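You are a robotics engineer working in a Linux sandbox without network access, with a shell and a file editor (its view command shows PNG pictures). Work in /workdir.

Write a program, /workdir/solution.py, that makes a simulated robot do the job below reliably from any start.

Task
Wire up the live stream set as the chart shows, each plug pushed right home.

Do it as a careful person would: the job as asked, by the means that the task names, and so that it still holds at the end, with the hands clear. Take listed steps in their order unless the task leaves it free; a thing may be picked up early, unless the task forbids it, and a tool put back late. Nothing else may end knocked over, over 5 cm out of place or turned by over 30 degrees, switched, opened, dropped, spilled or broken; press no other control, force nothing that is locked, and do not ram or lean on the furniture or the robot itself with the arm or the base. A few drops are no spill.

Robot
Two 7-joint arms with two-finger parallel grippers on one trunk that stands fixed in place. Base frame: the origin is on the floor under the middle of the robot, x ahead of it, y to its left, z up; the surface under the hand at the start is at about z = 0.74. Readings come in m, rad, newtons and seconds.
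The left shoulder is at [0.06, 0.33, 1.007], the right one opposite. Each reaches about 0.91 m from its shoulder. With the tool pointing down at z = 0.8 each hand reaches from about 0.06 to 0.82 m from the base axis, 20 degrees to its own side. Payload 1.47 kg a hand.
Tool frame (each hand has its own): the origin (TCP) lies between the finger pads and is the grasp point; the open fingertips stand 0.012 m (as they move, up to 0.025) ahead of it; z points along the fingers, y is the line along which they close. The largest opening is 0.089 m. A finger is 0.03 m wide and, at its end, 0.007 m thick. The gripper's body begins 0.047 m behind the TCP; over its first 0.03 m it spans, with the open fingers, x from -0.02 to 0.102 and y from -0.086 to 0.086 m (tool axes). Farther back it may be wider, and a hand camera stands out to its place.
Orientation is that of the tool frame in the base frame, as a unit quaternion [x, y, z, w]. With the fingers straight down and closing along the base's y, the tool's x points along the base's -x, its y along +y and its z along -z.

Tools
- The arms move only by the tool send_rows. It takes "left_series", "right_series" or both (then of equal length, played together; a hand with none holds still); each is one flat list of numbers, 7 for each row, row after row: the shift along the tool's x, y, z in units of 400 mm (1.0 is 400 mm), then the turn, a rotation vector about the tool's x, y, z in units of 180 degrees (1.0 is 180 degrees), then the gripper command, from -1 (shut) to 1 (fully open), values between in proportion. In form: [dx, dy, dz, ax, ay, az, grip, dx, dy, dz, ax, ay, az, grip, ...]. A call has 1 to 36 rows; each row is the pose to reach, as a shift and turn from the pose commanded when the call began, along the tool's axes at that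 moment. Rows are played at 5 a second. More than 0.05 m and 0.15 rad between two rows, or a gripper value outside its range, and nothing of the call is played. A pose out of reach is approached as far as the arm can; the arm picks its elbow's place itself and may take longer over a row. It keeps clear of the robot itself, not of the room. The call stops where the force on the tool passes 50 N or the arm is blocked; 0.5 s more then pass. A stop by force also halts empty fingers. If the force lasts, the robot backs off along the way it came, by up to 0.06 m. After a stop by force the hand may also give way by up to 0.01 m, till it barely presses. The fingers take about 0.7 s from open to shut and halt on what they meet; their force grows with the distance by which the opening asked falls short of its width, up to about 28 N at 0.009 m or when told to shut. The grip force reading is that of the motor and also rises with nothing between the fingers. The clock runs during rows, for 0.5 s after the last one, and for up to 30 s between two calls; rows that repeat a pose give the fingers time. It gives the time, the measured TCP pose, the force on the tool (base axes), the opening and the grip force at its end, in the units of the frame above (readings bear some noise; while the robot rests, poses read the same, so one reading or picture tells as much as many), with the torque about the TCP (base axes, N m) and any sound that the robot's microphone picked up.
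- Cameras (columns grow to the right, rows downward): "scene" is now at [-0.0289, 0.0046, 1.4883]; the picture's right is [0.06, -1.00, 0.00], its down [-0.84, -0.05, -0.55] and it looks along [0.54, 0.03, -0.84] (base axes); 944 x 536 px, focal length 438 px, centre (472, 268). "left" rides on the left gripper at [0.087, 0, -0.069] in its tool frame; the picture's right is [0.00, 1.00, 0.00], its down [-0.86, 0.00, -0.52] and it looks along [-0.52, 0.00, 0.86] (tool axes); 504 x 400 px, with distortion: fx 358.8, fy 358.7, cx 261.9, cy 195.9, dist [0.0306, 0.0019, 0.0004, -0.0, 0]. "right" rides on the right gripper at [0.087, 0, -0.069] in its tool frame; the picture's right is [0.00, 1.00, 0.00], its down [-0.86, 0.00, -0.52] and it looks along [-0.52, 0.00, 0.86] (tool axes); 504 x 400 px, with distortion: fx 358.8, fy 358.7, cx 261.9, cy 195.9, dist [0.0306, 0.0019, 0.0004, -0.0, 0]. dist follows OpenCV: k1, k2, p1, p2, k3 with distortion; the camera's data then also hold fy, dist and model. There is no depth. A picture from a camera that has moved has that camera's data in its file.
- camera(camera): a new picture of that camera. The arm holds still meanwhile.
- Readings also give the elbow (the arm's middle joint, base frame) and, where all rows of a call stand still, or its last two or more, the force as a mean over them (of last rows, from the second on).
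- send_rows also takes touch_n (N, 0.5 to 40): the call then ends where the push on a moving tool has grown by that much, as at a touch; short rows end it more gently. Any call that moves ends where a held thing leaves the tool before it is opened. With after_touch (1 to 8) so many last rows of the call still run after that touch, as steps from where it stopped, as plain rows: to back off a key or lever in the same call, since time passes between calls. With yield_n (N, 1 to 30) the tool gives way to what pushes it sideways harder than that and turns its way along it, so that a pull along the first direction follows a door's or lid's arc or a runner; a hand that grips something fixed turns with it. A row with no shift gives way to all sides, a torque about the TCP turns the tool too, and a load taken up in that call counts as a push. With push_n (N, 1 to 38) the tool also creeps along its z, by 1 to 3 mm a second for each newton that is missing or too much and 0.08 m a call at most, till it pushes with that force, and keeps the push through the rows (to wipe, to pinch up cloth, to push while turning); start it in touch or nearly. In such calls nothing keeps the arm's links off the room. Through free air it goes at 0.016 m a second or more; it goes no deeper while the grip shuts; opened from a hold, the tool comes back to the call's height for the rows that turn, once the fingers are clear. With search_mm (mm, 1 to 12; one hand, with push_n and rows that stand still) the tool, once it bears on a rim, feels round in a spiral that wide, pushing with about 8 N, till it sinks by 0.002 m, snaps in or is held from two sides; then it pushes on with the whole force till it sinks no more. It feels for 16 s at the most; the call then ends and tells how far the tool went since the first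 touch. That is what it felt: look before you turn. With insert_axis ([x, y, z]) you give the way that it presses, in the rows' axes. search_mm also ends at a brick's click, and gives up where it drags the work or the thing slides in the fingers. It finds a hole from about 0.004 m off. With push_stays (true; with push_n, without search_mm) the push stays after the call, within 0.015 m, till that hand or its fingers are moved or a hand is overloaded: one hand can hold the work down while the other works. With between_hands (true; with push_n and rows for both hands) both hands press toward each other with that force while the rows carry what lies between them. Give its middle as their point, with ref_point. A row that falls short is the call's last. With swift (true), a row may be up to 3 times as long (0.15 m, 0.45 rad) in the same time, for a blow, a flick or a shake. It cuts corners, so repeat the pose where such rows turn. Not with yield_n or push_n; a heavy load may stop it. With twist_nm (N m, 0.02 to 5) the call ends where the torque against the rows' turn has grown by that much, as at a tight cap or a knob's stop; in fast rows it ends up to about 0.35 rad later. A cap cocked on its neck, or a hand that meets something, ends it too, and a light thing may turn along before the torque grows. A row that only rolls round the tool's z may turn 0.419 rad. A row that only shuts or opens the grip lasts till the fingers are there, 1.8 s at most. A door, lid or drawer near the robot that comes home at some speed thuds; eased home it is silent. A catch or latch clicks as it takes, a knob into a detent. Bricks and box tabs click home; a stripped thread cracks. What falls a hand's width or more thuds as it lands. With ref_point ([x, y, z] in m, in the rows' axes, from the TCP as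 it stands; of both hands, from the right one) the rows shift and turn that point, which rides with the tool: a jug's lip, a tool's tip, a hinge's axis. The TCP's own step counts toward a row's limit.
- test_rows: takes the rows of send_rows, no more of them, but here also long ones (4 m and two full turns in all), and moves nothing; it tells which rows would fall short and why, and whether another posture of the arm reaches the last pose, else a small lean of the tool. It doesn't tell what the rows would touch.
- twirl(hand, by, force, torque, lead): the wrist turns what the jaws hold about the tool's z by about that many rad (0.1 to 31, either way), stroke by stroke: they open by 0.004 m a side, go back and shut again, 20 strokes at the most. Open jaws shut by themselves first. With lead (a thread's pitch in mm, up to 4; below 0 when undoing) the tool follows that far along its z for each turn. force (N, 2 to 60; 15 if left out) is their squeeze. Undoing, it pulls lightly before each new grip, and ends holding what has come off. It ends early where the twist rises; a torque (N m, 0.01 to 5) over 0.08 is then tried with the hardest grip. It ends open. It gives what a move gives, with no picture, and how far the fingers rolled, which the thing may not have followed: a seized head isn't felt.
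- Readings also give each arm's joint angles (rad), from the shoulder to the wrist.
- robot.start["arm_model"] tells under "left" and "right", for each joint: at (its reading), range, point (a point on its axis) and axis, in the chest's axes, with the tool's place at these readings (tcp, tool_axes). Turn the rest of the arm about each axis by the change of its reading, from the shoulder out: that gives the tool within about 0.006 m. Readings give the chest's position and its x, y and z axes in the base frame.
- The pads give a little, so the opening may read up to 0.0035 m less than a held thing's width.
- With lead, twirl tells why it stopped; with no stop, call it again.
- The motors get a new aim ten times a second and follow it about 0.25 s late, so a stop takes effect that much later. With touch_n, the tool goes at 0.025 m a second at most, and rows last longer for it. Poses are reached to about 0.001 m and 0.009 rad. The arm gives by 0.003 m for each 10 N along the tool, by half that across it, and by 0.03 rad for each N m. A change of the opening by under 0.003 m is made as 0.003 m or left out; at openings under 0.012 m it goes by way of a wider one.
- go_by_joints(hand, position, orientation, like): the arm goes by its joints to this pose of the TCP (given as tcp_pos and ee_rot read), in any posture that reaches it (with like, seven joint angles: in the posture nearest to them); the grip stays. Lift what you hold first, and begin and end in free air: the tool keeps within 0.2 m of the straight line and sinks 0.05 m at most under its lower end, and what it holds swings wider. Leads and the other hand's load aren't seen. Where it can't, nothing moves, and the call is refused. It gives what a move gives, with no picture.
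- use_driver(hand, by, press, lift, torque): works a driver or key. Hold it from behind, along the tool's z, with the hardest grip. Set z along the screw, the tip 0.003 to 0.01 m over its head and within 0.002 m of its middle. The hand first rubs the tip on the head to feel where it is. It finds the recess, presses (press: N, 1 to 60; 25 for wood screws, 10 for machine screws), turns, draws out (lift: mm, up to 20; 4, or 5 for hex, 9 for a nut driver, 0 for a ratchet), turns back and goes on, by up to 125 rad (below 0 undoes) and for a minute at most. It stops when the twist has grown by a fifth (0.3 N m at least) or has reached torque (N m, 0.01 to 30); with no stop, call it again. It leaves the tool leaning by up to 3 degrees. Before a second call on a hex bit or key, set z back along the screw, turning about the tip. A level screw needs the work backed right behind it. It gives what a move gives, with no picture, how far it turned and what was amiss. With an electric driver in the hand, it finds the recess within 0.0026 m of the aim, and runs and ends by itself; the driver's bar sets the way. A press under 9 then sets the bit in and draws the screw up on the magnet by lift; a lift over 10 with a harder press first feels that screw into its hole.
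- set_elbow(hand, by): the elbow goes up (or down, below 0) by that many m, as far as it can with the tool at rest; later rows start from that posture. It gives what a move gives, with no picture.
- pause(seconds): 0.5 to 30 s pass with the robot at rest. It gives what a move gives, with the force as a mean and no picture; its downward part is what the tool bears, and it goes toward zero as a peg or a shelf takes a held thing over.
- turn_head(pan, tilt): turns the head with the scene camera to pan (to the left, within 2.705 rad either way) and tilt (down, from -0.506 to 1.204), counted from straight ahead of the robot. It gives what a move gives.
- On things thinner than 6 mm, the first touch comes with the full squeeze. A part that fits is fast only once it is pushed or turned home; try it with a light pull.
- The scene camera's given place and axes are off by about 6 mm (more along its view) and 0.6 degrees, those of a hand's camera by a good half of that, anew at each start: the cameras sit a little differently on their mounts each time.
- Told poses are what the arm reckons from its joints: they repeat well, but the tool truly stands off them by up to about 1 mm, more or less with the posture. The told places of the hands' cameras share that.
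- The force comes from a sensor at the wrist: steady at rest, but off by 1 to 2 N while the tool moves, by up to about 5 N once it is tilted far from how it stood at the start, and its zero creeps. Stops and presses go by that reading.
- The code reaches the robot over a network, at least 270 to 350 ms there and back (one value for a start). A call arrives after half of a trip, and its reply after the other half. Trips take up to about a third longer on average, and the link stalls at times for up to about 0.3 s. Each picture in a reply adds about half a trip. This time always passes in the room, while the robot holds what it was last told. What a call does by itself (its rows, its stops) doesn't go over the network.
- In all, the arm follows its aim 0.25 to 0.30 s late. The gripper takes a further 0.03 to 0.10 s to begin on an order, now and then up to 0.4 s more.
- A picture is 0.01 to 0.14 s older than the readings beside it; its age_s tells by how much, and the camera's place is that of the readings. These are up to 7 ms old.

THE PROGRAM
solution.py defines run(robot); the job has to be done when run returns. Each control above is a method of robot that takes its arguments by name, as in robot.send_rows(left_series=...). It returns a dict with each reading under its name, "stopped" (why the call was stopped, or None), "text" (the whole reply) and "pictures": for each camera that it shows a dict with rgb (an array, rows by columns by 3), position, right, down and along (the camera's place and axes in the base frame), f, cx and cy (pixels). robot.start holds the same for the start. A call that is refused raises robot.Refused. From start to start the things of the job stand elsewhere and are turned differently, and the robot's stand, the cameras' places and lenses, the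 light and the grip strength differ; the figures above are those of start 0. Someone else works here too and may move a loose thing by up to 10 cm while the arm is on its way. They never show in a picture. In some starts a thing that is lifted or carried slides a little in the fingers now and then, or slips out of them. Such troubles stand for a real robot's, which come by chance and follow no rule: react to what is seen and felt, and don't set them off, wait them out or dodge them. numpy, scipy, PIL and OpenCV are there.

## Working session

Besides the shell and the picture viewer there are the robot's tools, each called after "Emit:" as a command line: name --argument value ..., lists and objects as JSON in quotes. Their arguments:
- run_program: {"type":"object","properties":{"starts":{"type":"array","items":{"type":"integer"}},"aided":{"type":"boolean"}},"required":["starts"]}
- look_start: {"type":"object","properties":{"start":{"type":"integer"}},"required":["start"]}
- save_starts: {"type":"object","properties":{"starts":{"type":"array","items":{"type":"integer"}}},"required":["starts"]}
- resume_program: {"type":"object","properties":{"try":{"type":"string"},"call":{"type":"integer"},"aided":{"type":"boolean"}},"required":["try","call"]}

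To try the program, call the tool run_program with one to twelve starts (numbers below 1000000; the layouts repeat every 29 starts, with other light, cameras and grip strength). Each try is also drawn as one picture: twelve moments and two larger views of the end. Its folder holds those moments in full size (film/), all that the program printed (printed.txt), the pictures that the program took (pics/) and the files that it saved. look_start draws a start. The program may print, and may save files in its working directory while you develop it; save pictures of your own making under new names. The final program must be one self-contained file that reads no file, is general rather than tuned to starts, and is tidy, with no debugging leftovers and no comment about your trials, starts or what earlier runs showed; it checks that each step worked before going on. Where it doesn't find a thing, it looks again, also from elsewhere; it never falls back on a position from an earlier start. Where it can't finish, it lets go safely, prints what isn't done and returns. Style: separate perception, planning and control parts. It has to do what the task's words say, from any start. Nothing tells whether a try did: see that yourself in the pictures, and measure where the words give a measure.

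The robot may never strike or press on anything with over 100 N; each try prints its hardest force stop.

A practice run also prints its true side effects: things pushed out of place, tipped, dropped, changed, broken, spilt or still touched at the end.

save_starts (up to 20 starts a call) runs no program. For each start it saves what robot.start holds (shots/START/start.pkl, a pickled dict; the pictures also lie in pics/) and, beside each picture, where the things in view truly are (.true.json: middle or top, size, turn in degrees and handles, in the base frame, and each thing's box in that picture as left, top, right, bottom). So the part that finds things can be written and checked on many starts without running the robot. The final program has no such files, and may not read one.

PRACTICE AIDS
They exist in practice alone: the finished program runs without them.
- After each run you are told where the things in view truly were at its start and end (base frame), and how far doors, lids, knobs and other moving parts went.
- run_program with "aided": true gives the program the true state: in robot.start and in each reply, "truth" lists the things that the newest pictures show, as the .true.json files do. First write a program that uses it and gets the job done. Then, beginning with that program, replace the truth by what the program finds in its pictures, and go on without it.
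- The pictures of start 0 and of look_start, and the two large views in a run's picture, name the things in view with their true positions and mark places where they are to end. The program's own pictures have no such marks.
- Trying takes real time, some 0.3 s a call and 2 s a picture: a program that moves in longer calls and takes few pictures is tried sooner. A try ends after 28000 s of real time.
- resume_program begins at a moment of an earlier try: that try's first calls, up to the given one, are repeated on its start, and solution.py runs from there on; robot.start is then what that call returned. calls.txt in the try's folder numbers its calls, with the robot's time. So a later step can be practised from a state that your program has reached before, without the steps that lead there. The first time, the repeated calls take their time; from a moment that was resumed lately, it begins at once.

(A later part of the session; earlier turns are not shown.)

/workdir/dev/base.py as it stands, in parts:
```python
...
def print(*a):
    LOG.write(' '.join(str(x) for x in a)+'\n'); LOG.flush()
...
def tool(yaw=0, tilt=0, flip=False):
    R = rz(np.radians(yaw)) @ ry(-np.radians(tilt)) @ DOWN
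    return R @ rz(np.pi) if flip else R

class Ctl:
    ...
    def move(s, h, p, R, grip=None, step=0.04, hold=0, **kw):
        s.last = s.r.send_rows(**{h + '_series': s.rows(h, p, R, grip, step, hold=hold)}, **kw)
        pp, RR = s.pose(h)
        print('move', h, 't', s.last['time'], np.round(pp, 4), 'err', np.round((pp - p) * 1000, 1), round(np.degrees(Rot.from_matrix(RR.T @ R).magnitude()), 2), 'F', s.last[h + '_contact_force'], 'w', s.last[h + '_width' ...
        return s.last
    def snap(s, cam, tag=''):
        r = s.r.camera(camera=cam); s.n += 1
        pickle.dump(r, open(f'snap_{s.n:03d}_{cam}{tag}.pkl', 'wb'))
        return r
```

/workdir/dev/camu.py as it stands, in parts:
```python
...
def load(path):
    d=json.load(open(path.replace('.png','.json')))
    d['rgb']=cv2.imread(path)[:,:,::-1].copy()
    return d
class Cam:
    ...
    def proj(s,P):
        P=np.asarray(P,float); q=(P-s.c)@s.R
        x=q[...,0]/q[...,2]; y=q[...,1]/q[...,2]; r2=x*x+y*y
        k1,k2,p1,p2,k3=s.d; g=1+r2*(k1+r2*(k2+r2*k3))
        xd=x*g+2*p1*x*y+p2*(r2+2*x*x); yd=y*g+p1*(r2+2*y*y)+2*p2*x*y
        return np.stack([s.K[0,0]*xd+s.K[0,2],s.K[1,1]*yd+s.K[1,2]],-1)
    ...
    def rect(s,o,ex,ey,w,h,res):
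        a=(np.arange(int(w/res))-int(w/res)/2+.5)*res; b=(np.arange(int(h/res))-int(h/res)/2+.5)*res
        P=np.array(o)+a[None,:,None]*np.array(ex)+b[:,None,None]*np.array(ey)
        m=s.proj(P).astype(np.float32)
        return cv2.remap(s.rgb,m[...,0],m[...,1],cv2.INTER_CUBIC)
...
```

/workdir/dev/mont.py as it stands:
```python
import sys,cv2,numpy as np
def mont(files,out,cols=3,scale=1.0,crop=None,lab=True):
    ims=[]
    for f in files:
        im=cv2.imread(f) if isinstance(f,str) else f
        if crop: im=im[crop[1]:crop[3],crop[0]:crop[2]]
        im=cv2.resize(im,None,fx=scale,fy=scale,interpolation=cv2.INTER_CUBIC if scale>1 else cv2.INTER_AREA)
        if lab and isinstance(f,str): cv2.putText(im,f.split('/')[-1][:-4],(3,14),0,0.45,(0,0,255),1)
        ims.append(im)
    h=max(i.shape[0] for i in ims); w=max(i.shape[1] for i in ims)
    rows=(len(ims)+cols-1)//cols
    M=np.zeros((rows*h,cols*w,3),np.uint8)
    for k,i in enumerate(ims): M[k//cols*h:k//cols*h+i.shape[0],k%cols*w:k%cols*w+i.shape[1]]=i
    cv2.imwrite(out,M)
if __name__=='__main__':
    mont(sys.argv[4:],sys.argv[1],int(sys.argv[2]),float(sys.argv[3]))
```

View /workdir/v/a.png

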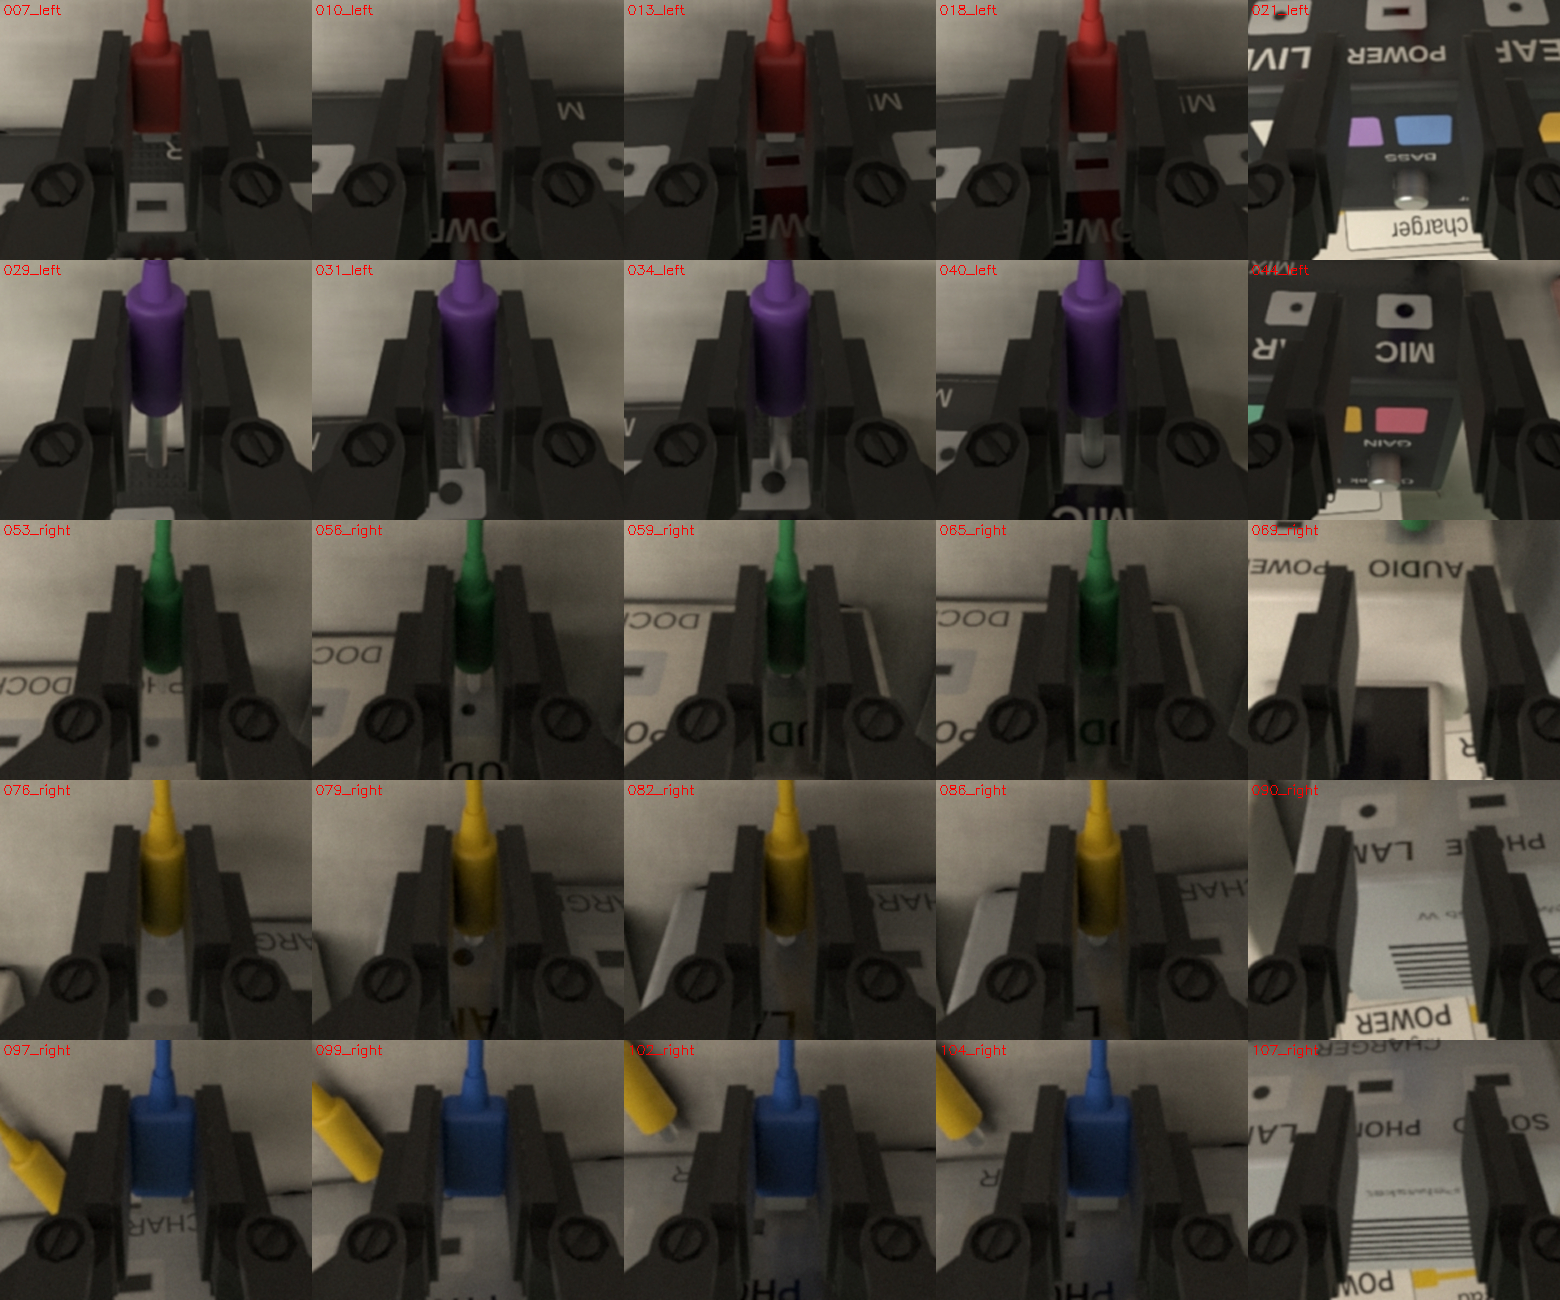

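```bash
cd /workdir; cat > dev/e4.py <<'EOF'
def g(w): return 2*w/0.089-1
def u(a): return np.array([np.cos(np.radians(a)),np.sin(np.radians(a)),0])
CAMP=np.array([0.087,0,-0.069]); CAMA=np.array([-0.515,0,0.857])
def view(c,h,tgt,yaw,tilt,dist,roll=0,tag=''):
    R=tool(yaw,tilt)@Rot.from_rotvec(CAMA*np.radians(roll)).as_matrix()
    p=np.array(tgt)-R@(CAMP+CAMA*dist)
    c.move(h,p,R,hold=2); c.snap(h,tag)
    pickle.dump(c.last,open(f'state_{c.n:03d}.pkl','wb'))
def run(robot):
    c = Ctl(robot)
    c.move('right',[0.35,-0.35,1.0],tool())
    for h,sy in (('left',1),('right',-1)):
        for w in (0.089,0.065,0.04,0.015,0.089):
            c.move(h,[0.42,sy*0.53,0.83],tool(0,10),grip=g(w),hold=4); c.snap(h,'_fing')
            pickle.dump(c.last,open(f'state_{c.n:03d}.pkl','wb'))
        c.move(h,[0.42,sy*0.4,0.9],tool(0,10))
        T=[0.62,0.13,0.774] if h=='left' else [0.595,-0.15,0.774]
        for yaw,tilt,dist,roll in ((0,30,0.22,0),(0,30,0.3,0),(30,25,0.24,0),(-30,25,0.24,0),(0,0,0.25,0),(30,0,0.25,0),(-30,0,0.25,0),(0,25,0.24,35),(0,25,0.24,-35),(0,38,0.22,0),(0,15,0.2,0)):
            view(c,h,T,yaw,tilt,dist,roll,'_ba')
        for T in ([[0.64,0.325,0.774],[0.6,-0.06,0.774]] if h=='left' else [[0.598,-0.40,0.774],[0.59,-0.225,0.774],[0.6,-0.06,0.774]]):
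            for yaw,tilt,dist in ((0,32,0.2),(-25,25,0.22),(25,25,0.22),(0,0,0.25)):
                view(c,h,T,yaw,tilt,dist,0,'_dev')
        c.move(h,[0.35,sy*0.4,1.0],tool())
    c.snap('scene')
EOF
cat dev/base.py dev/e4.py > solution.py
python3 - <<'EOF'
import pickle,numpy as np
from scipy.spatial.transform import Rotation as Rot
np.set_printoptions(suppress=True,precision=4,linewidth=200)
for s in range(0,29,5):
    d=pickle.load(open(f'shots/{s}/start.pkl','rb'))
    for h in ('left','right'):
        p=d['pictures'][h]; R=Rot.from_quat(d[h+'_ee_rot']).as_matrix()
        print(s,h,R.T@(p['position']-d[h+'_tcp_pos']),R.T@p['along'],R.T@p['right'],p['f'],p['cx'],p['cy'],p['dist'])
EOF
```

```text
0 left [ 0.0871  0.0012 -0.0694] [-0.5154 -0.0007  0.8569] [-0.0012  1.      0.0001] 358.8 261.9 195.9 [ 0.0306  0.0019  0.0004 -0.      0.    ]
0 right [ 0.0863 -0.0002 -0.069 ] [-0.516  -0.0012  0.8566] [-0.0004  1.      0.0011] 358.8 261.9 195.9 [ 0.0306  0.0019  0.0004 -0.      0.    ]
5 left [ 0.0871  0.0014 -0.0694] [-0.5171  0.0018  0.856 ] [ 0.0024  1.     -0.0007] 358.8 261.9 195.9 [ 0.0306  0.0019  0.0004 -0.      0.    ]
5 right [ 0.0862 -0.0003 -0.0688] [-0.5182  0.0015  0.8553] [ 0.0017  1.     -0.0008] 358.8 261.9 195.9 [ 0.0306  0.0019  0.0004 -0.      0.    ]
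10 left [ 0.0869  0.0016 -0.0691] [-0.5178 -0.0005  0.8555] [0.0005 1.     0.0009] 358.8 261.9 195.9 [ 0.0306  0.0019  0.0004 -0.      0.    ]
10 right [ 0.0862 -0.0001 -0.0689] [-0.5184 -0.0011  0.8552] [0.0006 1.     0.0016] 358.8 261.9 195.9 [ 0.0306  0.0019  0.0004 -0.      0.    ]
15 left [ 0.0872  0.0016 -0.0694] [-0.5177 -0.0014  0.8556] [-0.0018  1.      0.0006] 358.8 261.9 195.9 [ 0.0306  0.0019  0.0004 -0.      0.    ]
15 right [ 0.0863 -0.0001 -0.069 ] [-0.5182 -0.0015  0.8552] [-0.0014  1.      0.0009] 358.8 261.9 195.9 [ 0.0306  0.0019  0.0004 -0.      0.    ]
20 left [ 0.087   0.0015 -0.0691] [-0.5195 -0.0009  0.8545] [-0.0007  1.      0.0006] 358.8 261.9 195.9 [ 0.0306  0.0019  0.0004 -0.      0.    ]
20 right [ 0.0863 -0.0005 -0.0689] [-0.5189 -0.0011  0.8549] [0.     1.     0.0014] 358.8 261.9 195.9 [ 0.0306  0.0019  0.0004 -0.      0.    ]
25 left [ 0.0868  0.0013 -0.0691] [-0.5182  0.0003  0.8553] [0.0011 1.     0.0004] 358.8 261.9 195.9 [ 0.0306  0.0019  0.0004 -0.      0.    ]
25 right [ 0.0861 -0.0002 -0.0691] [-0.5171  0.0003  0.856 ] [ 0.0005  1.     -0.0002] 358.8 261.9 195.9 [ 0.0306  0.0019  0.0004 -0.      0.    ]
```

Emit:
run_program --starts '[0]' --aided true

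```text
start 0: the program ran to its end; ended at 163 s after 110 calls; force stops 0; side effects: none; picture: runs/006_start0/film.png
truly, at the start (base frame, m): purple lead middle [0.385, 0.347, 0.743]; purple plug middle [0.523, 0.345, 0.747], turned -114.0 degrees; purple plug middle [0.479, 0.246, 0.747], turned -114.0 degrees; red lead middle [0.406, 0.059, 0.743]; red plug middle [0.497, 0.149, 0.745], turned -70.0 degrees; red plug middle [0.533, 0.047, 0.745], turned -70.0 degrees; green lead middle [0.324, 0.01, 0.743]; green plug middle [0.433, 0.083, 0.746], turned -80.0 degrees; green plug middle [0.451, -0.024, 0.746], turned -81.0 degrees; blue lead middle [0.291, -0.108, 0.741]; blue plug middle [0.414, -0.072, 0.745], turned -99.0 degrees; blue plug middle [0.398, -0.178, 0.745], turned -99.0 degrees; yellow lead middle [0.326, -0.357, 0.743]; yellow plug middle [0.446, -0.309, 0.746], turned -93.0 degrees; yellow plug middle [0.44, -0.417, 0.746], turned -93.0 degrees; phone dock middle [0.645, -0.233, 0.844], turned -97.0 degrees
truly, at the end (base frame, m): purple lead middle [0.385, 0.347, 0.743]; purple plug middle [0.523, 0.345, 0.747], turned -114.0 degrees; purple plug middle [0.479, 0.246, 0.747], turned -114.0 degrees; red lead middle [0.406, 0.059, 0.743]; red plug middle [0.497, 0.149, 0.745], turned -70.0 degrees; red plug middle [0.533, 0.047, 0.745], turned -70.0 degrees; green lead middle [0.324, 0.01, 0.743]; green plug middle [0.433, 0.083, 0.746], turned -80.0 degrees; green plug middle [0.451, -0.024, 0.746], turned -81.0 degrees; blue lead middle [0.291, -0.108, 0.741]; blue plug middle [0.414, -0.072, 0.745], turned -99.0 degrees; blue plug middle [0.398, -0.178, 0.745], turned -99.0 degrees; yellow lead middle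 [0.326, -0.357, 0.743]; yellow plug middle [0.446, -0.309, 0.746], turned -93.0 degrees; yellow plug middle [0.44, -0.417, 0.746], turned -93.0 degrees; ring light middle [0.655, -0.395, 0.929], turned -90.0 degrees
```

```bash
cd /workdir; cat > dev/ld.py <<'EOF'
import pickle,glob,numpy as np,cv2,sys
sys.path.insert(0,'/workdir/dev')
from camu import *
from mont import mont
from scipy.spatial.transform import Rotation as Rot
np.set_printoptions(suppress=True,precision=4,linewidth=200)
def snaps(D):
    out=[]
    for f in sorted(glob.glob(D+'/snap_*')):
        n=f.split('snap_')[1][:3]; r=pickle.load(open(f,'rb')); h=list(r['pictures'])[0]
        try: st=pickle.load(open(f'{D}/state_{n}.pkl','rb'))
        except Exception: st=None
        out.append(dict(n=int(n),h=h,pic=r['pictures'][h],st=st,tag=f[:-4].split('_')[-1],truth=r.get('truth')))
    return out
EOF
python3 - <<'EOF'
import sys; sys.path.insert(0,'dev')
from ld import *
S=snaps('runs/006_start0')
for s in S[:-1:3]:
    d=s['st'];h=s['h'];p=s['pic']; R=Rot.from_quat(d[h+'_ee_rot']).as_matrix()
    print(s['n'],h,s['tag'],R.T@(p['position']-d[h+'_tcp_pos']),R.T@p['along'],R.T@p['right'],d[h+'_width'])
seen=set()
for s in S:
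    for t in (s['truth']['things'] if isinstance(s['truth'],dict) else s['truth']):
        if 'plug' not in t['name'] and 'lead' not in t['name'] and t['name'] not in seen: seen.add(t['name']); print(t)
F=[s['pic']['rgb'][200:,:,::-1].copy() for s in S if s['tag']=='fing']
mont(F[0:4]+F[5:9],'v/a.png',2,1.5)
EOF
```

```text
1 left fing [ 0.0871  0.0017 -0.0695] [-0.5159 -0.0014  0.8566] [-0.001   1.      0.0009] 0.0889
4 left fing [ 0.0869  0.0011 -0.0693] [-0.515  -0.0011  0.8573] [0.     1.     0.0013] 0.0147
7 left ba [ 0.087   0.0015 -0.0693] [-0.5156 -0.0028  0.8568] [-0.0015  1.      0.0024] 0.0889
10 left ba [ 0.0874  0.0016 -0.0692] [-0.517  -0.0009  0.8559] [-0.0008  1.      0.0006] 0.0889
13 left ba [ 0.087   0.0013 -0.0694] [-0.5164 -0.0023  0.8563] [-0.0004  1.      0.0025] 0.0889
16 left ba [ 0.0867  0.0013 -0.0693] [-0.5161 -0.0002  0.8566] [-0.0004  1.     -0.    ] 0.0889
19 left dev [ 0.0872  0.0014 -0.0693] [-0.5161 -0.0006  0.8566] [-0.0013  0.9999 -0.0001] 0.0889
22 left dev [ 0.0869  0.0015 -0.0694] [-0.5164 -0.0019  0.8564] [-0.0001  1.      0.0022] 0.0889
25 right fing [ 0.0861 -0.0003 -0.0692] [-0.5158 -0.0001  0.8567] [0.     1.     0.0003] 0.0889
28 right fing [ 0.0861 -0.0001 -0.0691] [-0.5152 -0.0009  0.8571] [-0.      1.      0.0011] 0.0147
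31 right ba [ 0.0863 -0.0001 -0.0693] [-0.5146 -0.0018  0.8575] [-0.0005  1.      0.0018] 0.0889
34 right ba [ 0.0862 -0.0004 -0.0686] [-0.5152 -0.0013  0.857 ] [-0.0017  1.      0.0005] 0.0889
37 right ba [ 0.0861  0.0002 -0.0692] [-0.5166 -0.0024  0.8562] [-0.0009  1.      0.0023] 0.0889
40 right ba [ 0.0864  0.0002 -0.0688] [-0.516  -0.0025  0.8566] [-0.0015  1.      0.002 ] 0.0889
43 right dev [ 0.0865  0.0001 -0.069 ] [-0.516  -0.0013  0.8566] [-0.0009  1.      0.001 ] 0.0889
46 right dev [ 0.0863  0.     -0.0686] [-0.5159 -0.002   0.8567] [-0.0013  1.      0.0016] 0.0889
49 right dev [ 0.0862 -0.0003 -0.0689] [-0.5161 -0.0004  0.8565] [-0.      1.      0.0005] 0.0889
52 right dev [ 0.0863 -0.0003 -0.0689] [-0.5156 -0.0013  0.8569] [-0.0012  1.      0.0008] 0.0889
{'name': 'ring light', 'centre': [0.655, -0.395, 0.929], 'size': [0.194, 0.13, 0.378], 'yaw': -90.0, 'tilt': 0, 'foot_top_z': [0.74, 1.118]}
{'name': 'mixer', 'centre': [0.679, 0.13, 0.779], 'size': [0.185, 0.12, 0.079], 'yaw': -91.0, 'tilt': 0, 'foot_top_z': [0.74, 0.819]}
{'name': 'microphone', 'centre': [0.696, 0.333, 0.863], 'size': [0.1, 0.11, 0.246], 'yaw': -69.0, 'tilt': 0, 'foot_top_z': [0.74, 0.986]}
{'name': 'charger', 'centre': [0.651, -0.075, 0.773], 'size': [0.145, 0.12, 0.066], 'yaw': -99.0, 'tilt': 0, 'foot_top_z': [0.74, 0.806]}
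{'name': 'phone dock', 'centre': [0.645, -0.233, 0.844], 'size': [0.11, 0.12, 0.207], 'yaw': -97.0, 'tilt': 0, 'foot_top_z': [0.74, 0.947]}
```

View /workdir/v/a.png

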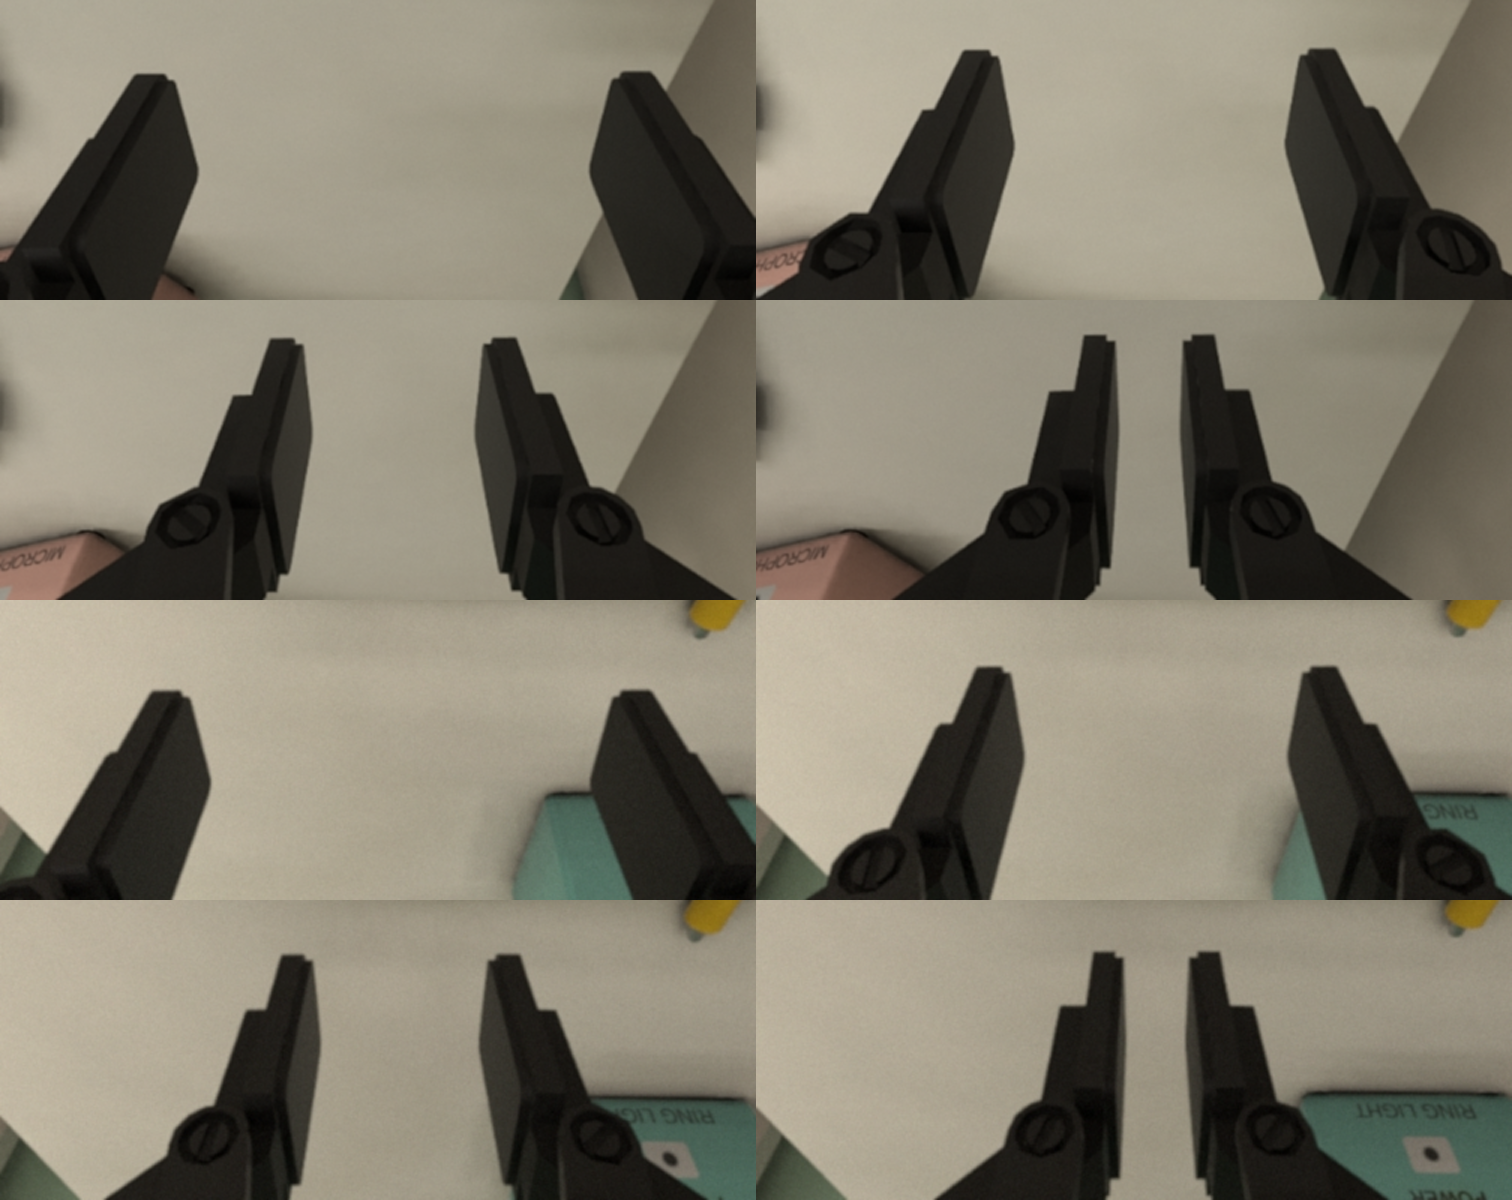

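```bash
cd /workdir; cat > dev/ba.py <<'EOF'
from ld import *
from scipy.optimize import least_squares
def corrected(pic,x):
    c=Cam(pic); c.c=c.c+c.R@x[:3]; c.R=c.R@Rot.from_rotvec(x[3:6]).as_matrix(); return c
def calibrate(V,verbose=True):
    sift=cv2.SIFT_create(contrastThreshold=0.02,enable_precise_upscale=True); F=[]
    for s in V:
        g=cv2.cvtColor(s['pic']['rgb'],cv2.COLOR_RGB2GRAY)
        m=np.full(g.shape,255,np.uint8); m[240:,:150]=0; m[240:,385:]=0
        k,d=sift.detectAndCompute(g,m); F.append((np.array([p.pt for p in k]),d))
    C=[Cam(s['pic']) for s in V]; M=[]
    for i in range(len(V)):
        for j in range(i):
            if np.linalg.norm(C[i].c-C[j].c)<0.03: continue
            for a,b in cv2.BFMatcher().knnMatch(F[i][1],F[j][1],k=2):
                if a.distance<0.7*b.distance: M.append((i,j,*F[i][0][a.queryIdx],*F[j][0][a.trainIdx]))
    M=np.array(M); I=M[:,0].astype(int); J=M[:,1].astype(int)
    c0=Cam(V[0]['pic']); c0.R=np.eye(3); ra=c0.ray(M[:,2:4]); rb=c0.ray(M[:,4:6])
    R0=np.array([c.R for c in C]); P0=np.array([c.c for c in C]); n=len(V)
    def res(x,keep=slice(None)):
        e=x[6:].reshape(n,6)
        R=R0@Rot.from_rotvec(x[3:6]+e[:,3:]).as_matrix(); P=P0+R0@x[:3]+e[:,:3]
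        a=np.einsum('nij,nj->ni',R[I[keep]],ra[keep]); b=np.einsum('nij,nj->ni',R[J[keep]],rb[keep]); t=P[I[keep]]-P[J[keep]]
        num=np.einsum('ni,ni->n',np.cross(a,b),t)
        return 359*num/np.sqrt((np.cross(t,a)**2).sum(1)+(np.cross(t,b)**2).sum(1))
    x=np.zeros(6+6*n); keep=abs(res(x))<10
    sig=np.r_[[0.01]*3,[0.02]*3,([0.0003]*3+[0.001]*3)*n]
    for th in (2,0.8,0.6):
        def f(x):
            r=res(x,keep)/0.4; return np.r_[np.sign(r)*np.sqrt(np.log1p(r*r)),x/sig]
        o=least_squares(f,x,x_scale=sig); x=o.x; keep=abs(res(x))<th*1.5
    sd=np.sqrt(np.diag(np.linalg.inv(o.jac.T@o.jac)))[:6]
    if verbose: print('matches',keep.sum(),len(M),'rms',res(x,keep).std(),'\n t mm',x[:3]*1e3,sd[:3]*1e3,'rot deg',np.degrees(x[3:6]),np.degrees(sd[3:]),'\n per-view',x[6:].reshape(n,6).std(0)*1e3)
    return x
if __name__=='__main__':
    S=snaps(sys.argv[1]); out={}
    for h in ('left','right'):
        V=[s for s in S if s['h']==h and s['tag'] in('ba','dev')]
        out[h]=calibrate(V)
    pickle.dump(out,open(sys.argv[1]+'/cal.pkl','wb'))
EOF
cd dev; time python3 ba.py ../runs/006_start0
```

```text
matches 4375 8411 rms 0.2287486654978439 
 t mm [-1.2226  4.9717 -3.5568] [0.2317 0.2778 0.3872] rot deg [-0.0061  0.0159  0.2383] [0.0446 0.0396 0.0337] 
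 per-view [0.1227 0.0904 0.0845 0.3467 0.2794 0.3223]
matches 6719 11883 rms 0.2295569512456561 
 t mm [-1.7282 -0.6608 -7.9922] [0.2226 0.2682 0.3836] rot deg [-0.443   0.1603  0.075 ] [0.0413 0.0397 0.0338] 
 per-view [0.1271 0.1038 0.1207 0.2656 0.306  0.3042]
real	0m28.669s
user	0m48.620s
sys	0m0.345s
```

```bash
cd /workdir/dev; cat > fing.py <<'EOF'
from ba import *
from scipy.ndimage import map_coordinates
S=snaps('../runs/006_start0'); cal=pickle.load(open('../runs/006_start0/cal.pkl','rb'))
# told mount, averaged
M={}
for h in ('left','right'):
    P=[];Q=[]
    for s in S:
        if s['h']==h:
            R=Rot.from_quat(s['st'][h+'_ee_rot']).as_matrix(); c=Cam(s['pic'])
            P.append(R.T@(c.c-s['st'][h+'_tcp_pos'])); Q.append(R.T@c.R)
    M[h]=(np.mean(P,0),Rot.from_matrix(Q).mean().as_matrix()); print(h,M[h][0],np.std(P,0),M[h][1].T)
V=[]
for s in S:
    if s['tag']=='fing':
        h=s['h']; c=Cam(s['pic']); c.c=M[h][0]+M[h][1]@cal[h][:3]; c.R=M[h][1]@Rot.from_rotvec(cal[h][3:6]).as_matrix()
        V.append((h,c,s['st'][h+'_width'],cv2.GaussianBlur(cv2.cvtColor(c.rgb,cv2.COLOR_RGB2GRAY).astype(np.float32),(0,0),0.7)))
        if len(V)%5==1: print('true mount',h,c.c)
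names='dpad apad a b1 a2 dstep b2 z89 z65 z40 z15 bpad'.split()
x0=np.array([0.0005,0.014,0.015,0.007,0.015,0.018,0.012,0.012,0.02,0.0235,0.025,0,0,0,0,0,0,0])
def segs(x,w,sg):
    dpad,apad,a,b1,a2,ds,b2=x[:7]; zt=x[7+int(np.argmin(abs(np.array([.089,.065,.04,.015])-w)))]; bp=x[11]
    L=[((-.011,bp,dpad),(.011,bp,dpad)),((-apad,bp,.03),(-apad,bp,.004)),((a,.003,0),(a,.0055,0)),((a,b1,.003),(a,b1,.011)),((a2,.009,ds),(a2,.0105,ds)),((a2,b2,ds+.003),(a2,b2,ds+.014))]
    out=[]
    for k,(p,q) in enumerate(L):
        if k==4 and w>0.05: continue
        t=np.linspace(0,1,8 if k in(0,1,3,5) else 3)[:,None]; P=np.array(p)*(1-t)+np.array(q)*t
        out.append(np.c_[P[:,0],sg*(w/2+P[:,1]),zt-P[:,2]])
    return out
def allpts(x):
    out=[]
    for h,c,w,g in V:
        o=x[12:15] if h=='left' else x[15:18]
        for sg in (-1,1):
            for P in segs(x,w,sg):
                uv=c.proj(P+o); t=uv[-1]-uv[0]; t/=np.linalg.norm(t); out.append((g,uv,np.array([t[1],-t[0]])*sg))
    return out
x=x0.copy()
for r in (10,6,3,2,2):
    T=[];N=[];W=[]
    for g,uv,n in allpts(x):
        s=np.arange(-r,r+.01,.25); Q=uv[:,None]+s[None,:,None]*n
        p=map_coordinates(g,[Q[...,1],Q[...,0]],order=3 if r<3 else 1,mode='nearest',prefilter=False); d=np.gradient(p,axis=1)*4
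        k=d.argmax(1); T.append(uv+s[k][:,None]*n); N.append(np.tile(n,(len(uv),1))); W.append(d.max(1)>12)
    T,N,W=map(np.concatenate,(T,N,W))
    def f(x):
        uv=np.concatenate([a[1] for a in allpts(x)]); return np.r_[(((uv-T)*N).sum(1))[W],(x-x0)[:12]/0.003,x[12:]/0.0003]
    o=least_squares(f,x,x_scale=1e-3,loss='soft_l1',f_scale=0.4); x=o.x
    print(r,W.mean(),np.median(abs(o.fun)),dict(zip(names,(x*1e3).round(2).tolist())),x[12:]*1e3)
ims=[]
A=allpts(x)
for h,c,w,g in [V[0],V[2],V[6],V[8]]:
    im=cv2.resize(c.rgb[200:,:,::-1],None,fx=1.5,fy=1.5,interpolation=cv2.INTER_CUBIC)
    for g2,uv,n in A:
        if g2 is g:
            for p in uv: cv2.circle(im,(int((p[0]+.5)*1.5),int((p[1]-199.5)*1.5)),1,(0,0,255),-1)
    ims.append(im)
mont(ims,'../v/a.png',2)
EOF
python3 fing.py
```

```text
left [ 0.087   0.0013 -0.0693] [0.0002 0.0002 0.0002] [[-0.0006  1.      0.0008]
 [-0.8566 -0.0001 -0.5159]
 [-0.5159 -0.001   0.8566]]
right [ 0.0863 -0.0001 -0.0689] [0.0001 0.0002 0.0002] [[-0.0008  1.      0.0008]
 [-0.8567 -0.0003 -0.5158]
 [-0.5158 -0.0011  0.8567]]
true mount left [ 0.0846  0.0001 -0.075 ]
true mount right [ 0.091  -0.0019 -0.0754]
10 0.9406077348066298 0.20380220498498533 {'dpad': -1.32, 'apad': 15.12, 'a': 15.56, 'b1': 7.0, 'a2': 7.7, 'dstep': 9.38, 'b2': 13.91, 'z89': 9.64, 'z65': 17.34, 'z40': 21.54, 'z15': 22.46, 'bpad': 0.23} [-0.1271 -0.0857 -0.0043  0.093  -0.0826 -0.0405]
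6 0.988950276243094 0.2028400238545287 {'dpad': -1.39, 'apad': 15.27, 'a': 15.58, 'b1': 7.01, 'a2': 7.51, 'dstep': 9.1, 'b2': 13.99, 'z89': 9.6, 'z65': 17.35, 'z40': 21.57, 'z15': 22.46, 'bpad': 0.24} [-0.1228 -0.0752 -0.0028  0.0855 -0.0883 -0.0423]
3 0.9806629834254144 0.22968019003072732 {'dpad': -1.38, 'apad': 15.19, 'a': 15.57, 'b1': 7.01, 'a2': 7.5, 'dstep': 9.01, 'b2': 13.99, 'z89': 9.59, 'z65': 17.34, 'z40': 21.52, 'z15': 22.44, 'bpad': 0.23} [-0.1075 -0.0789 -0.0052  0.0758 -0.0905 -0.0396]
2 0.9779005524861878 0.15092906758365687 {'dpad': -1.42, 'apad': 15.25, 'a': 15.56, 'b1': 7.02, 'a2': 7.47, 'dstep': 8.99, 'b2': 14.02, 'z89': 9.62, 'z65': 17.3, 'z40': 21.5, 'z15': 22.5, 'bpad': 0.26} [-0.1168 -0.0759 -0.0283  0.0823 -0.0883 -0.0154]
2 0.9779005524861878 0.22647456999353238 {'dpad': -1.42, 'apad': 15.24, 'a': 15.55, 'b1': 7.02, 'a2': 7.48, 'dstep': 9.0, 'b2': 14.01, 'z89': 9.63, 'z65': 17.3, 'z40': 21.51, 'z15': 22.52, 'bpad': 0.26} [-0.1137 -0.0769 -0.0315  0.0808 -0.0884 -0.0124]
```

View /workdir/v/a.png

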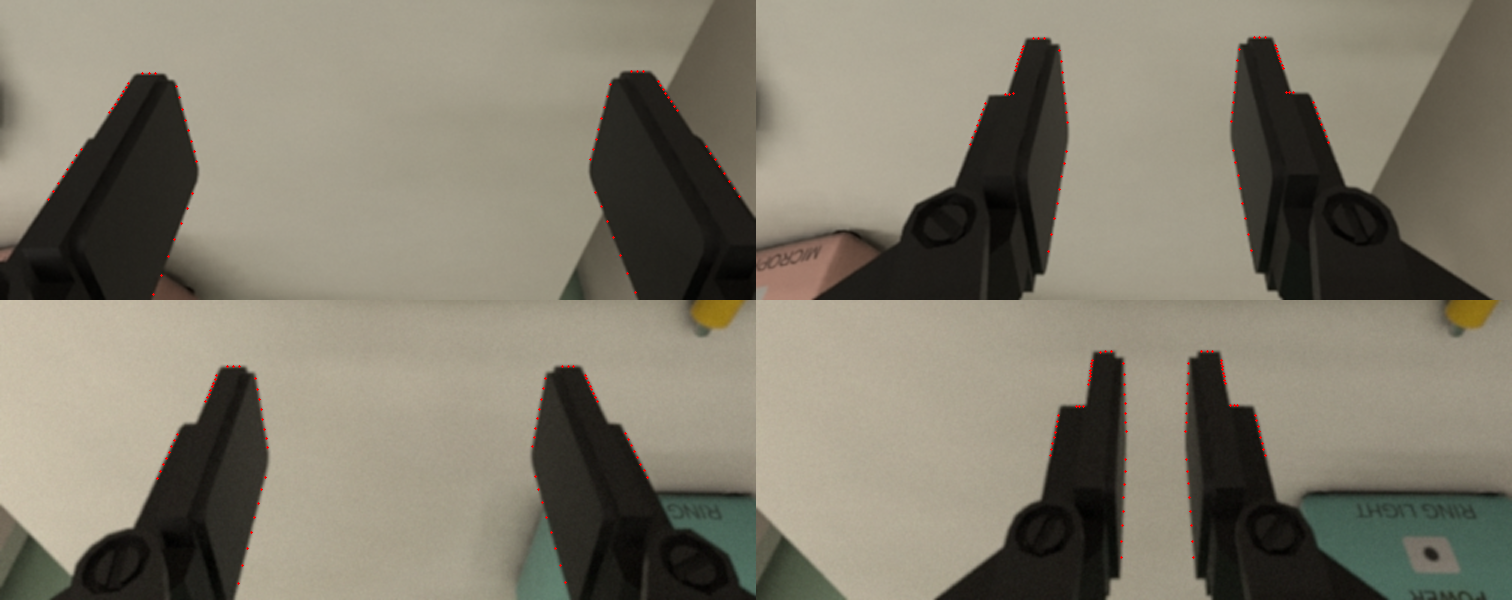

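```bash
cd /workdir/dev; cat > face.py <<'EOF'
from ba import *
S=snaps('../runs/006_start0'); cal=pickle.load(open('../runs/006_start0/cal.pkl','rb'))
D={'mic':([0.696,0.333],21,0.11,0.1,[0]),'mixer':([0.679,0.13],-1,0.12,0.185,[-.066,-.022,.022,.066]),'charger':([0.651,-0.075],-9,0.12,0.145,[-.046,0,.046]),'dock':([0.645,-0.233],-7,0.12,0.11,[-.024,.024]),'ring':([0.655,-0.395],0,0.13,0.11,[0])}
ims=[]
for n,(c,yaw,dp,w,hs) in D.items():
    a=np.radians(yaw); u=np.array([np.cos(a),np.sin(a),0]); r=np.array([u[1],-u[0],0]); o=np.r_[c,0.774]-u*dp/2
    best=[]
    for hx in hs:
        obs={'left':[],'right':[]}
        for s in S[:-1]:
            if s['tag']=='fing': continue
            cam=corrected(s['pic'],cal[s['h']]); uv=cam.proj(o+r*hx)
            if not(20<uv[0]<480 and 20<uv[1]<235): continue
            d=(o+r*hx-cam.c); 
            if d@u/np.linalg.norm(d)<0.6: continue
            im=cv2.cvtColor(cam.rect(o+r*hx,r,[0,0,-1],0.018,0.014,0.0002),cv2.COLOR_RGB2GRAY).astype(float)
            wgt=np.clip(0.6*np.percentile(im,70)+0.4*im.min()-im,0,None); wgt=np.minimum(wgt,wgt.max()*0.5)
            yy,xx=np.indices(im.shape); cx=((wgt*xx).sum()/wgt.sum()-im.shape[1]/2+.5)*.0002; cy=((wgt*yy).sum()/wgt.sum()-im.shape[0]/2+.5)*.0002
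            obs[s['h']].append((cam,cam.proj(o+r*(hx+cx)-[0,0,cy])))
            if hx==hs[0]: best.append((d@u/np.linalg.norm(d)**2,cam))
        for h,ob in obs.items():
            if len(ob)>2:
                p,e=tri(ob); print(n,hx,h,len(ob),p,'local',np.round([(p-o)@u*1e3,(p-o)@r*1e3],1),'err',np.abs(e).max())
    cam=max(best,key=lambda b:b[0])[1]
    im=cam.rect(o,r,[0,0,-1],0.2,0.09,0.0004)[:,:,::-1].copy()
    im[::4,::25]=(0,0,255); im[12::25,::4]=(0,0,255); ims.append(im)
ims.append(cv2.resize(S[-1]['pic']['rgb'][0:270,170:770,::-1],(500,225)))
mont(ims,'../v/a.png',2,1.5)
EOF
python3 face.py
```

```text
mic 0 left 3 [0.6439 0.3122 0.7742] local [-1.1  0.8] err 0.2
mixer -0.066 left 8 [0.6191 0.196  0.7746] local [ -1.1 -64.9] err 2.4
mixer -0.022 left 8 [0.619  0.1523 0.7741] local [ -0.4 -21.2] err 0.3
mixer 0.022 left 8 [0.6186 0.1083 0.7742] local [-0.  22.8] err 0.3
mixer 0.066 left 8 [0.6181 0.0643 0.7742] local [ 0.2 66.8] err 0.4
charger -0.046 left 5 [ 0.598  -0.0204  0.7743] local [ -0.9 -45.6] err 0.2
charger -0.046 right 8 [ 0.5977 -0.0205  0.7737] local [ -1.2 -45.4] err 0.4
charger 0 left 3 [ 0.5904 -0.0658  0.7745] local [-1.2  0.4] err 0.2
charger 0 right 8 [ 0.5904 -0.066   0.7738] local [-1.2  0.6] err 0.3
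charger 0.046 left 3 [ 0.5831 -0.1111  0.7747] local [-1.4 46.3] err 0.3
charger 0.046 right 12 [ 0.5831 -0.1113  0.7739] local [-1.4 46.5] err 0.4
dock -0.024 right 12 [ 0.5868 -0.2025  0.7739] local [ -1.5 -23.2] err 0.4
dock 0.024 right 10 [ 0.5814 -0.25    0.7739] local [-1.1 24.6] err 0.4
ring 0 right 3 [ 0.5887 -0.3956  0.7739] local [-1.3  0.6] err 0.1
```

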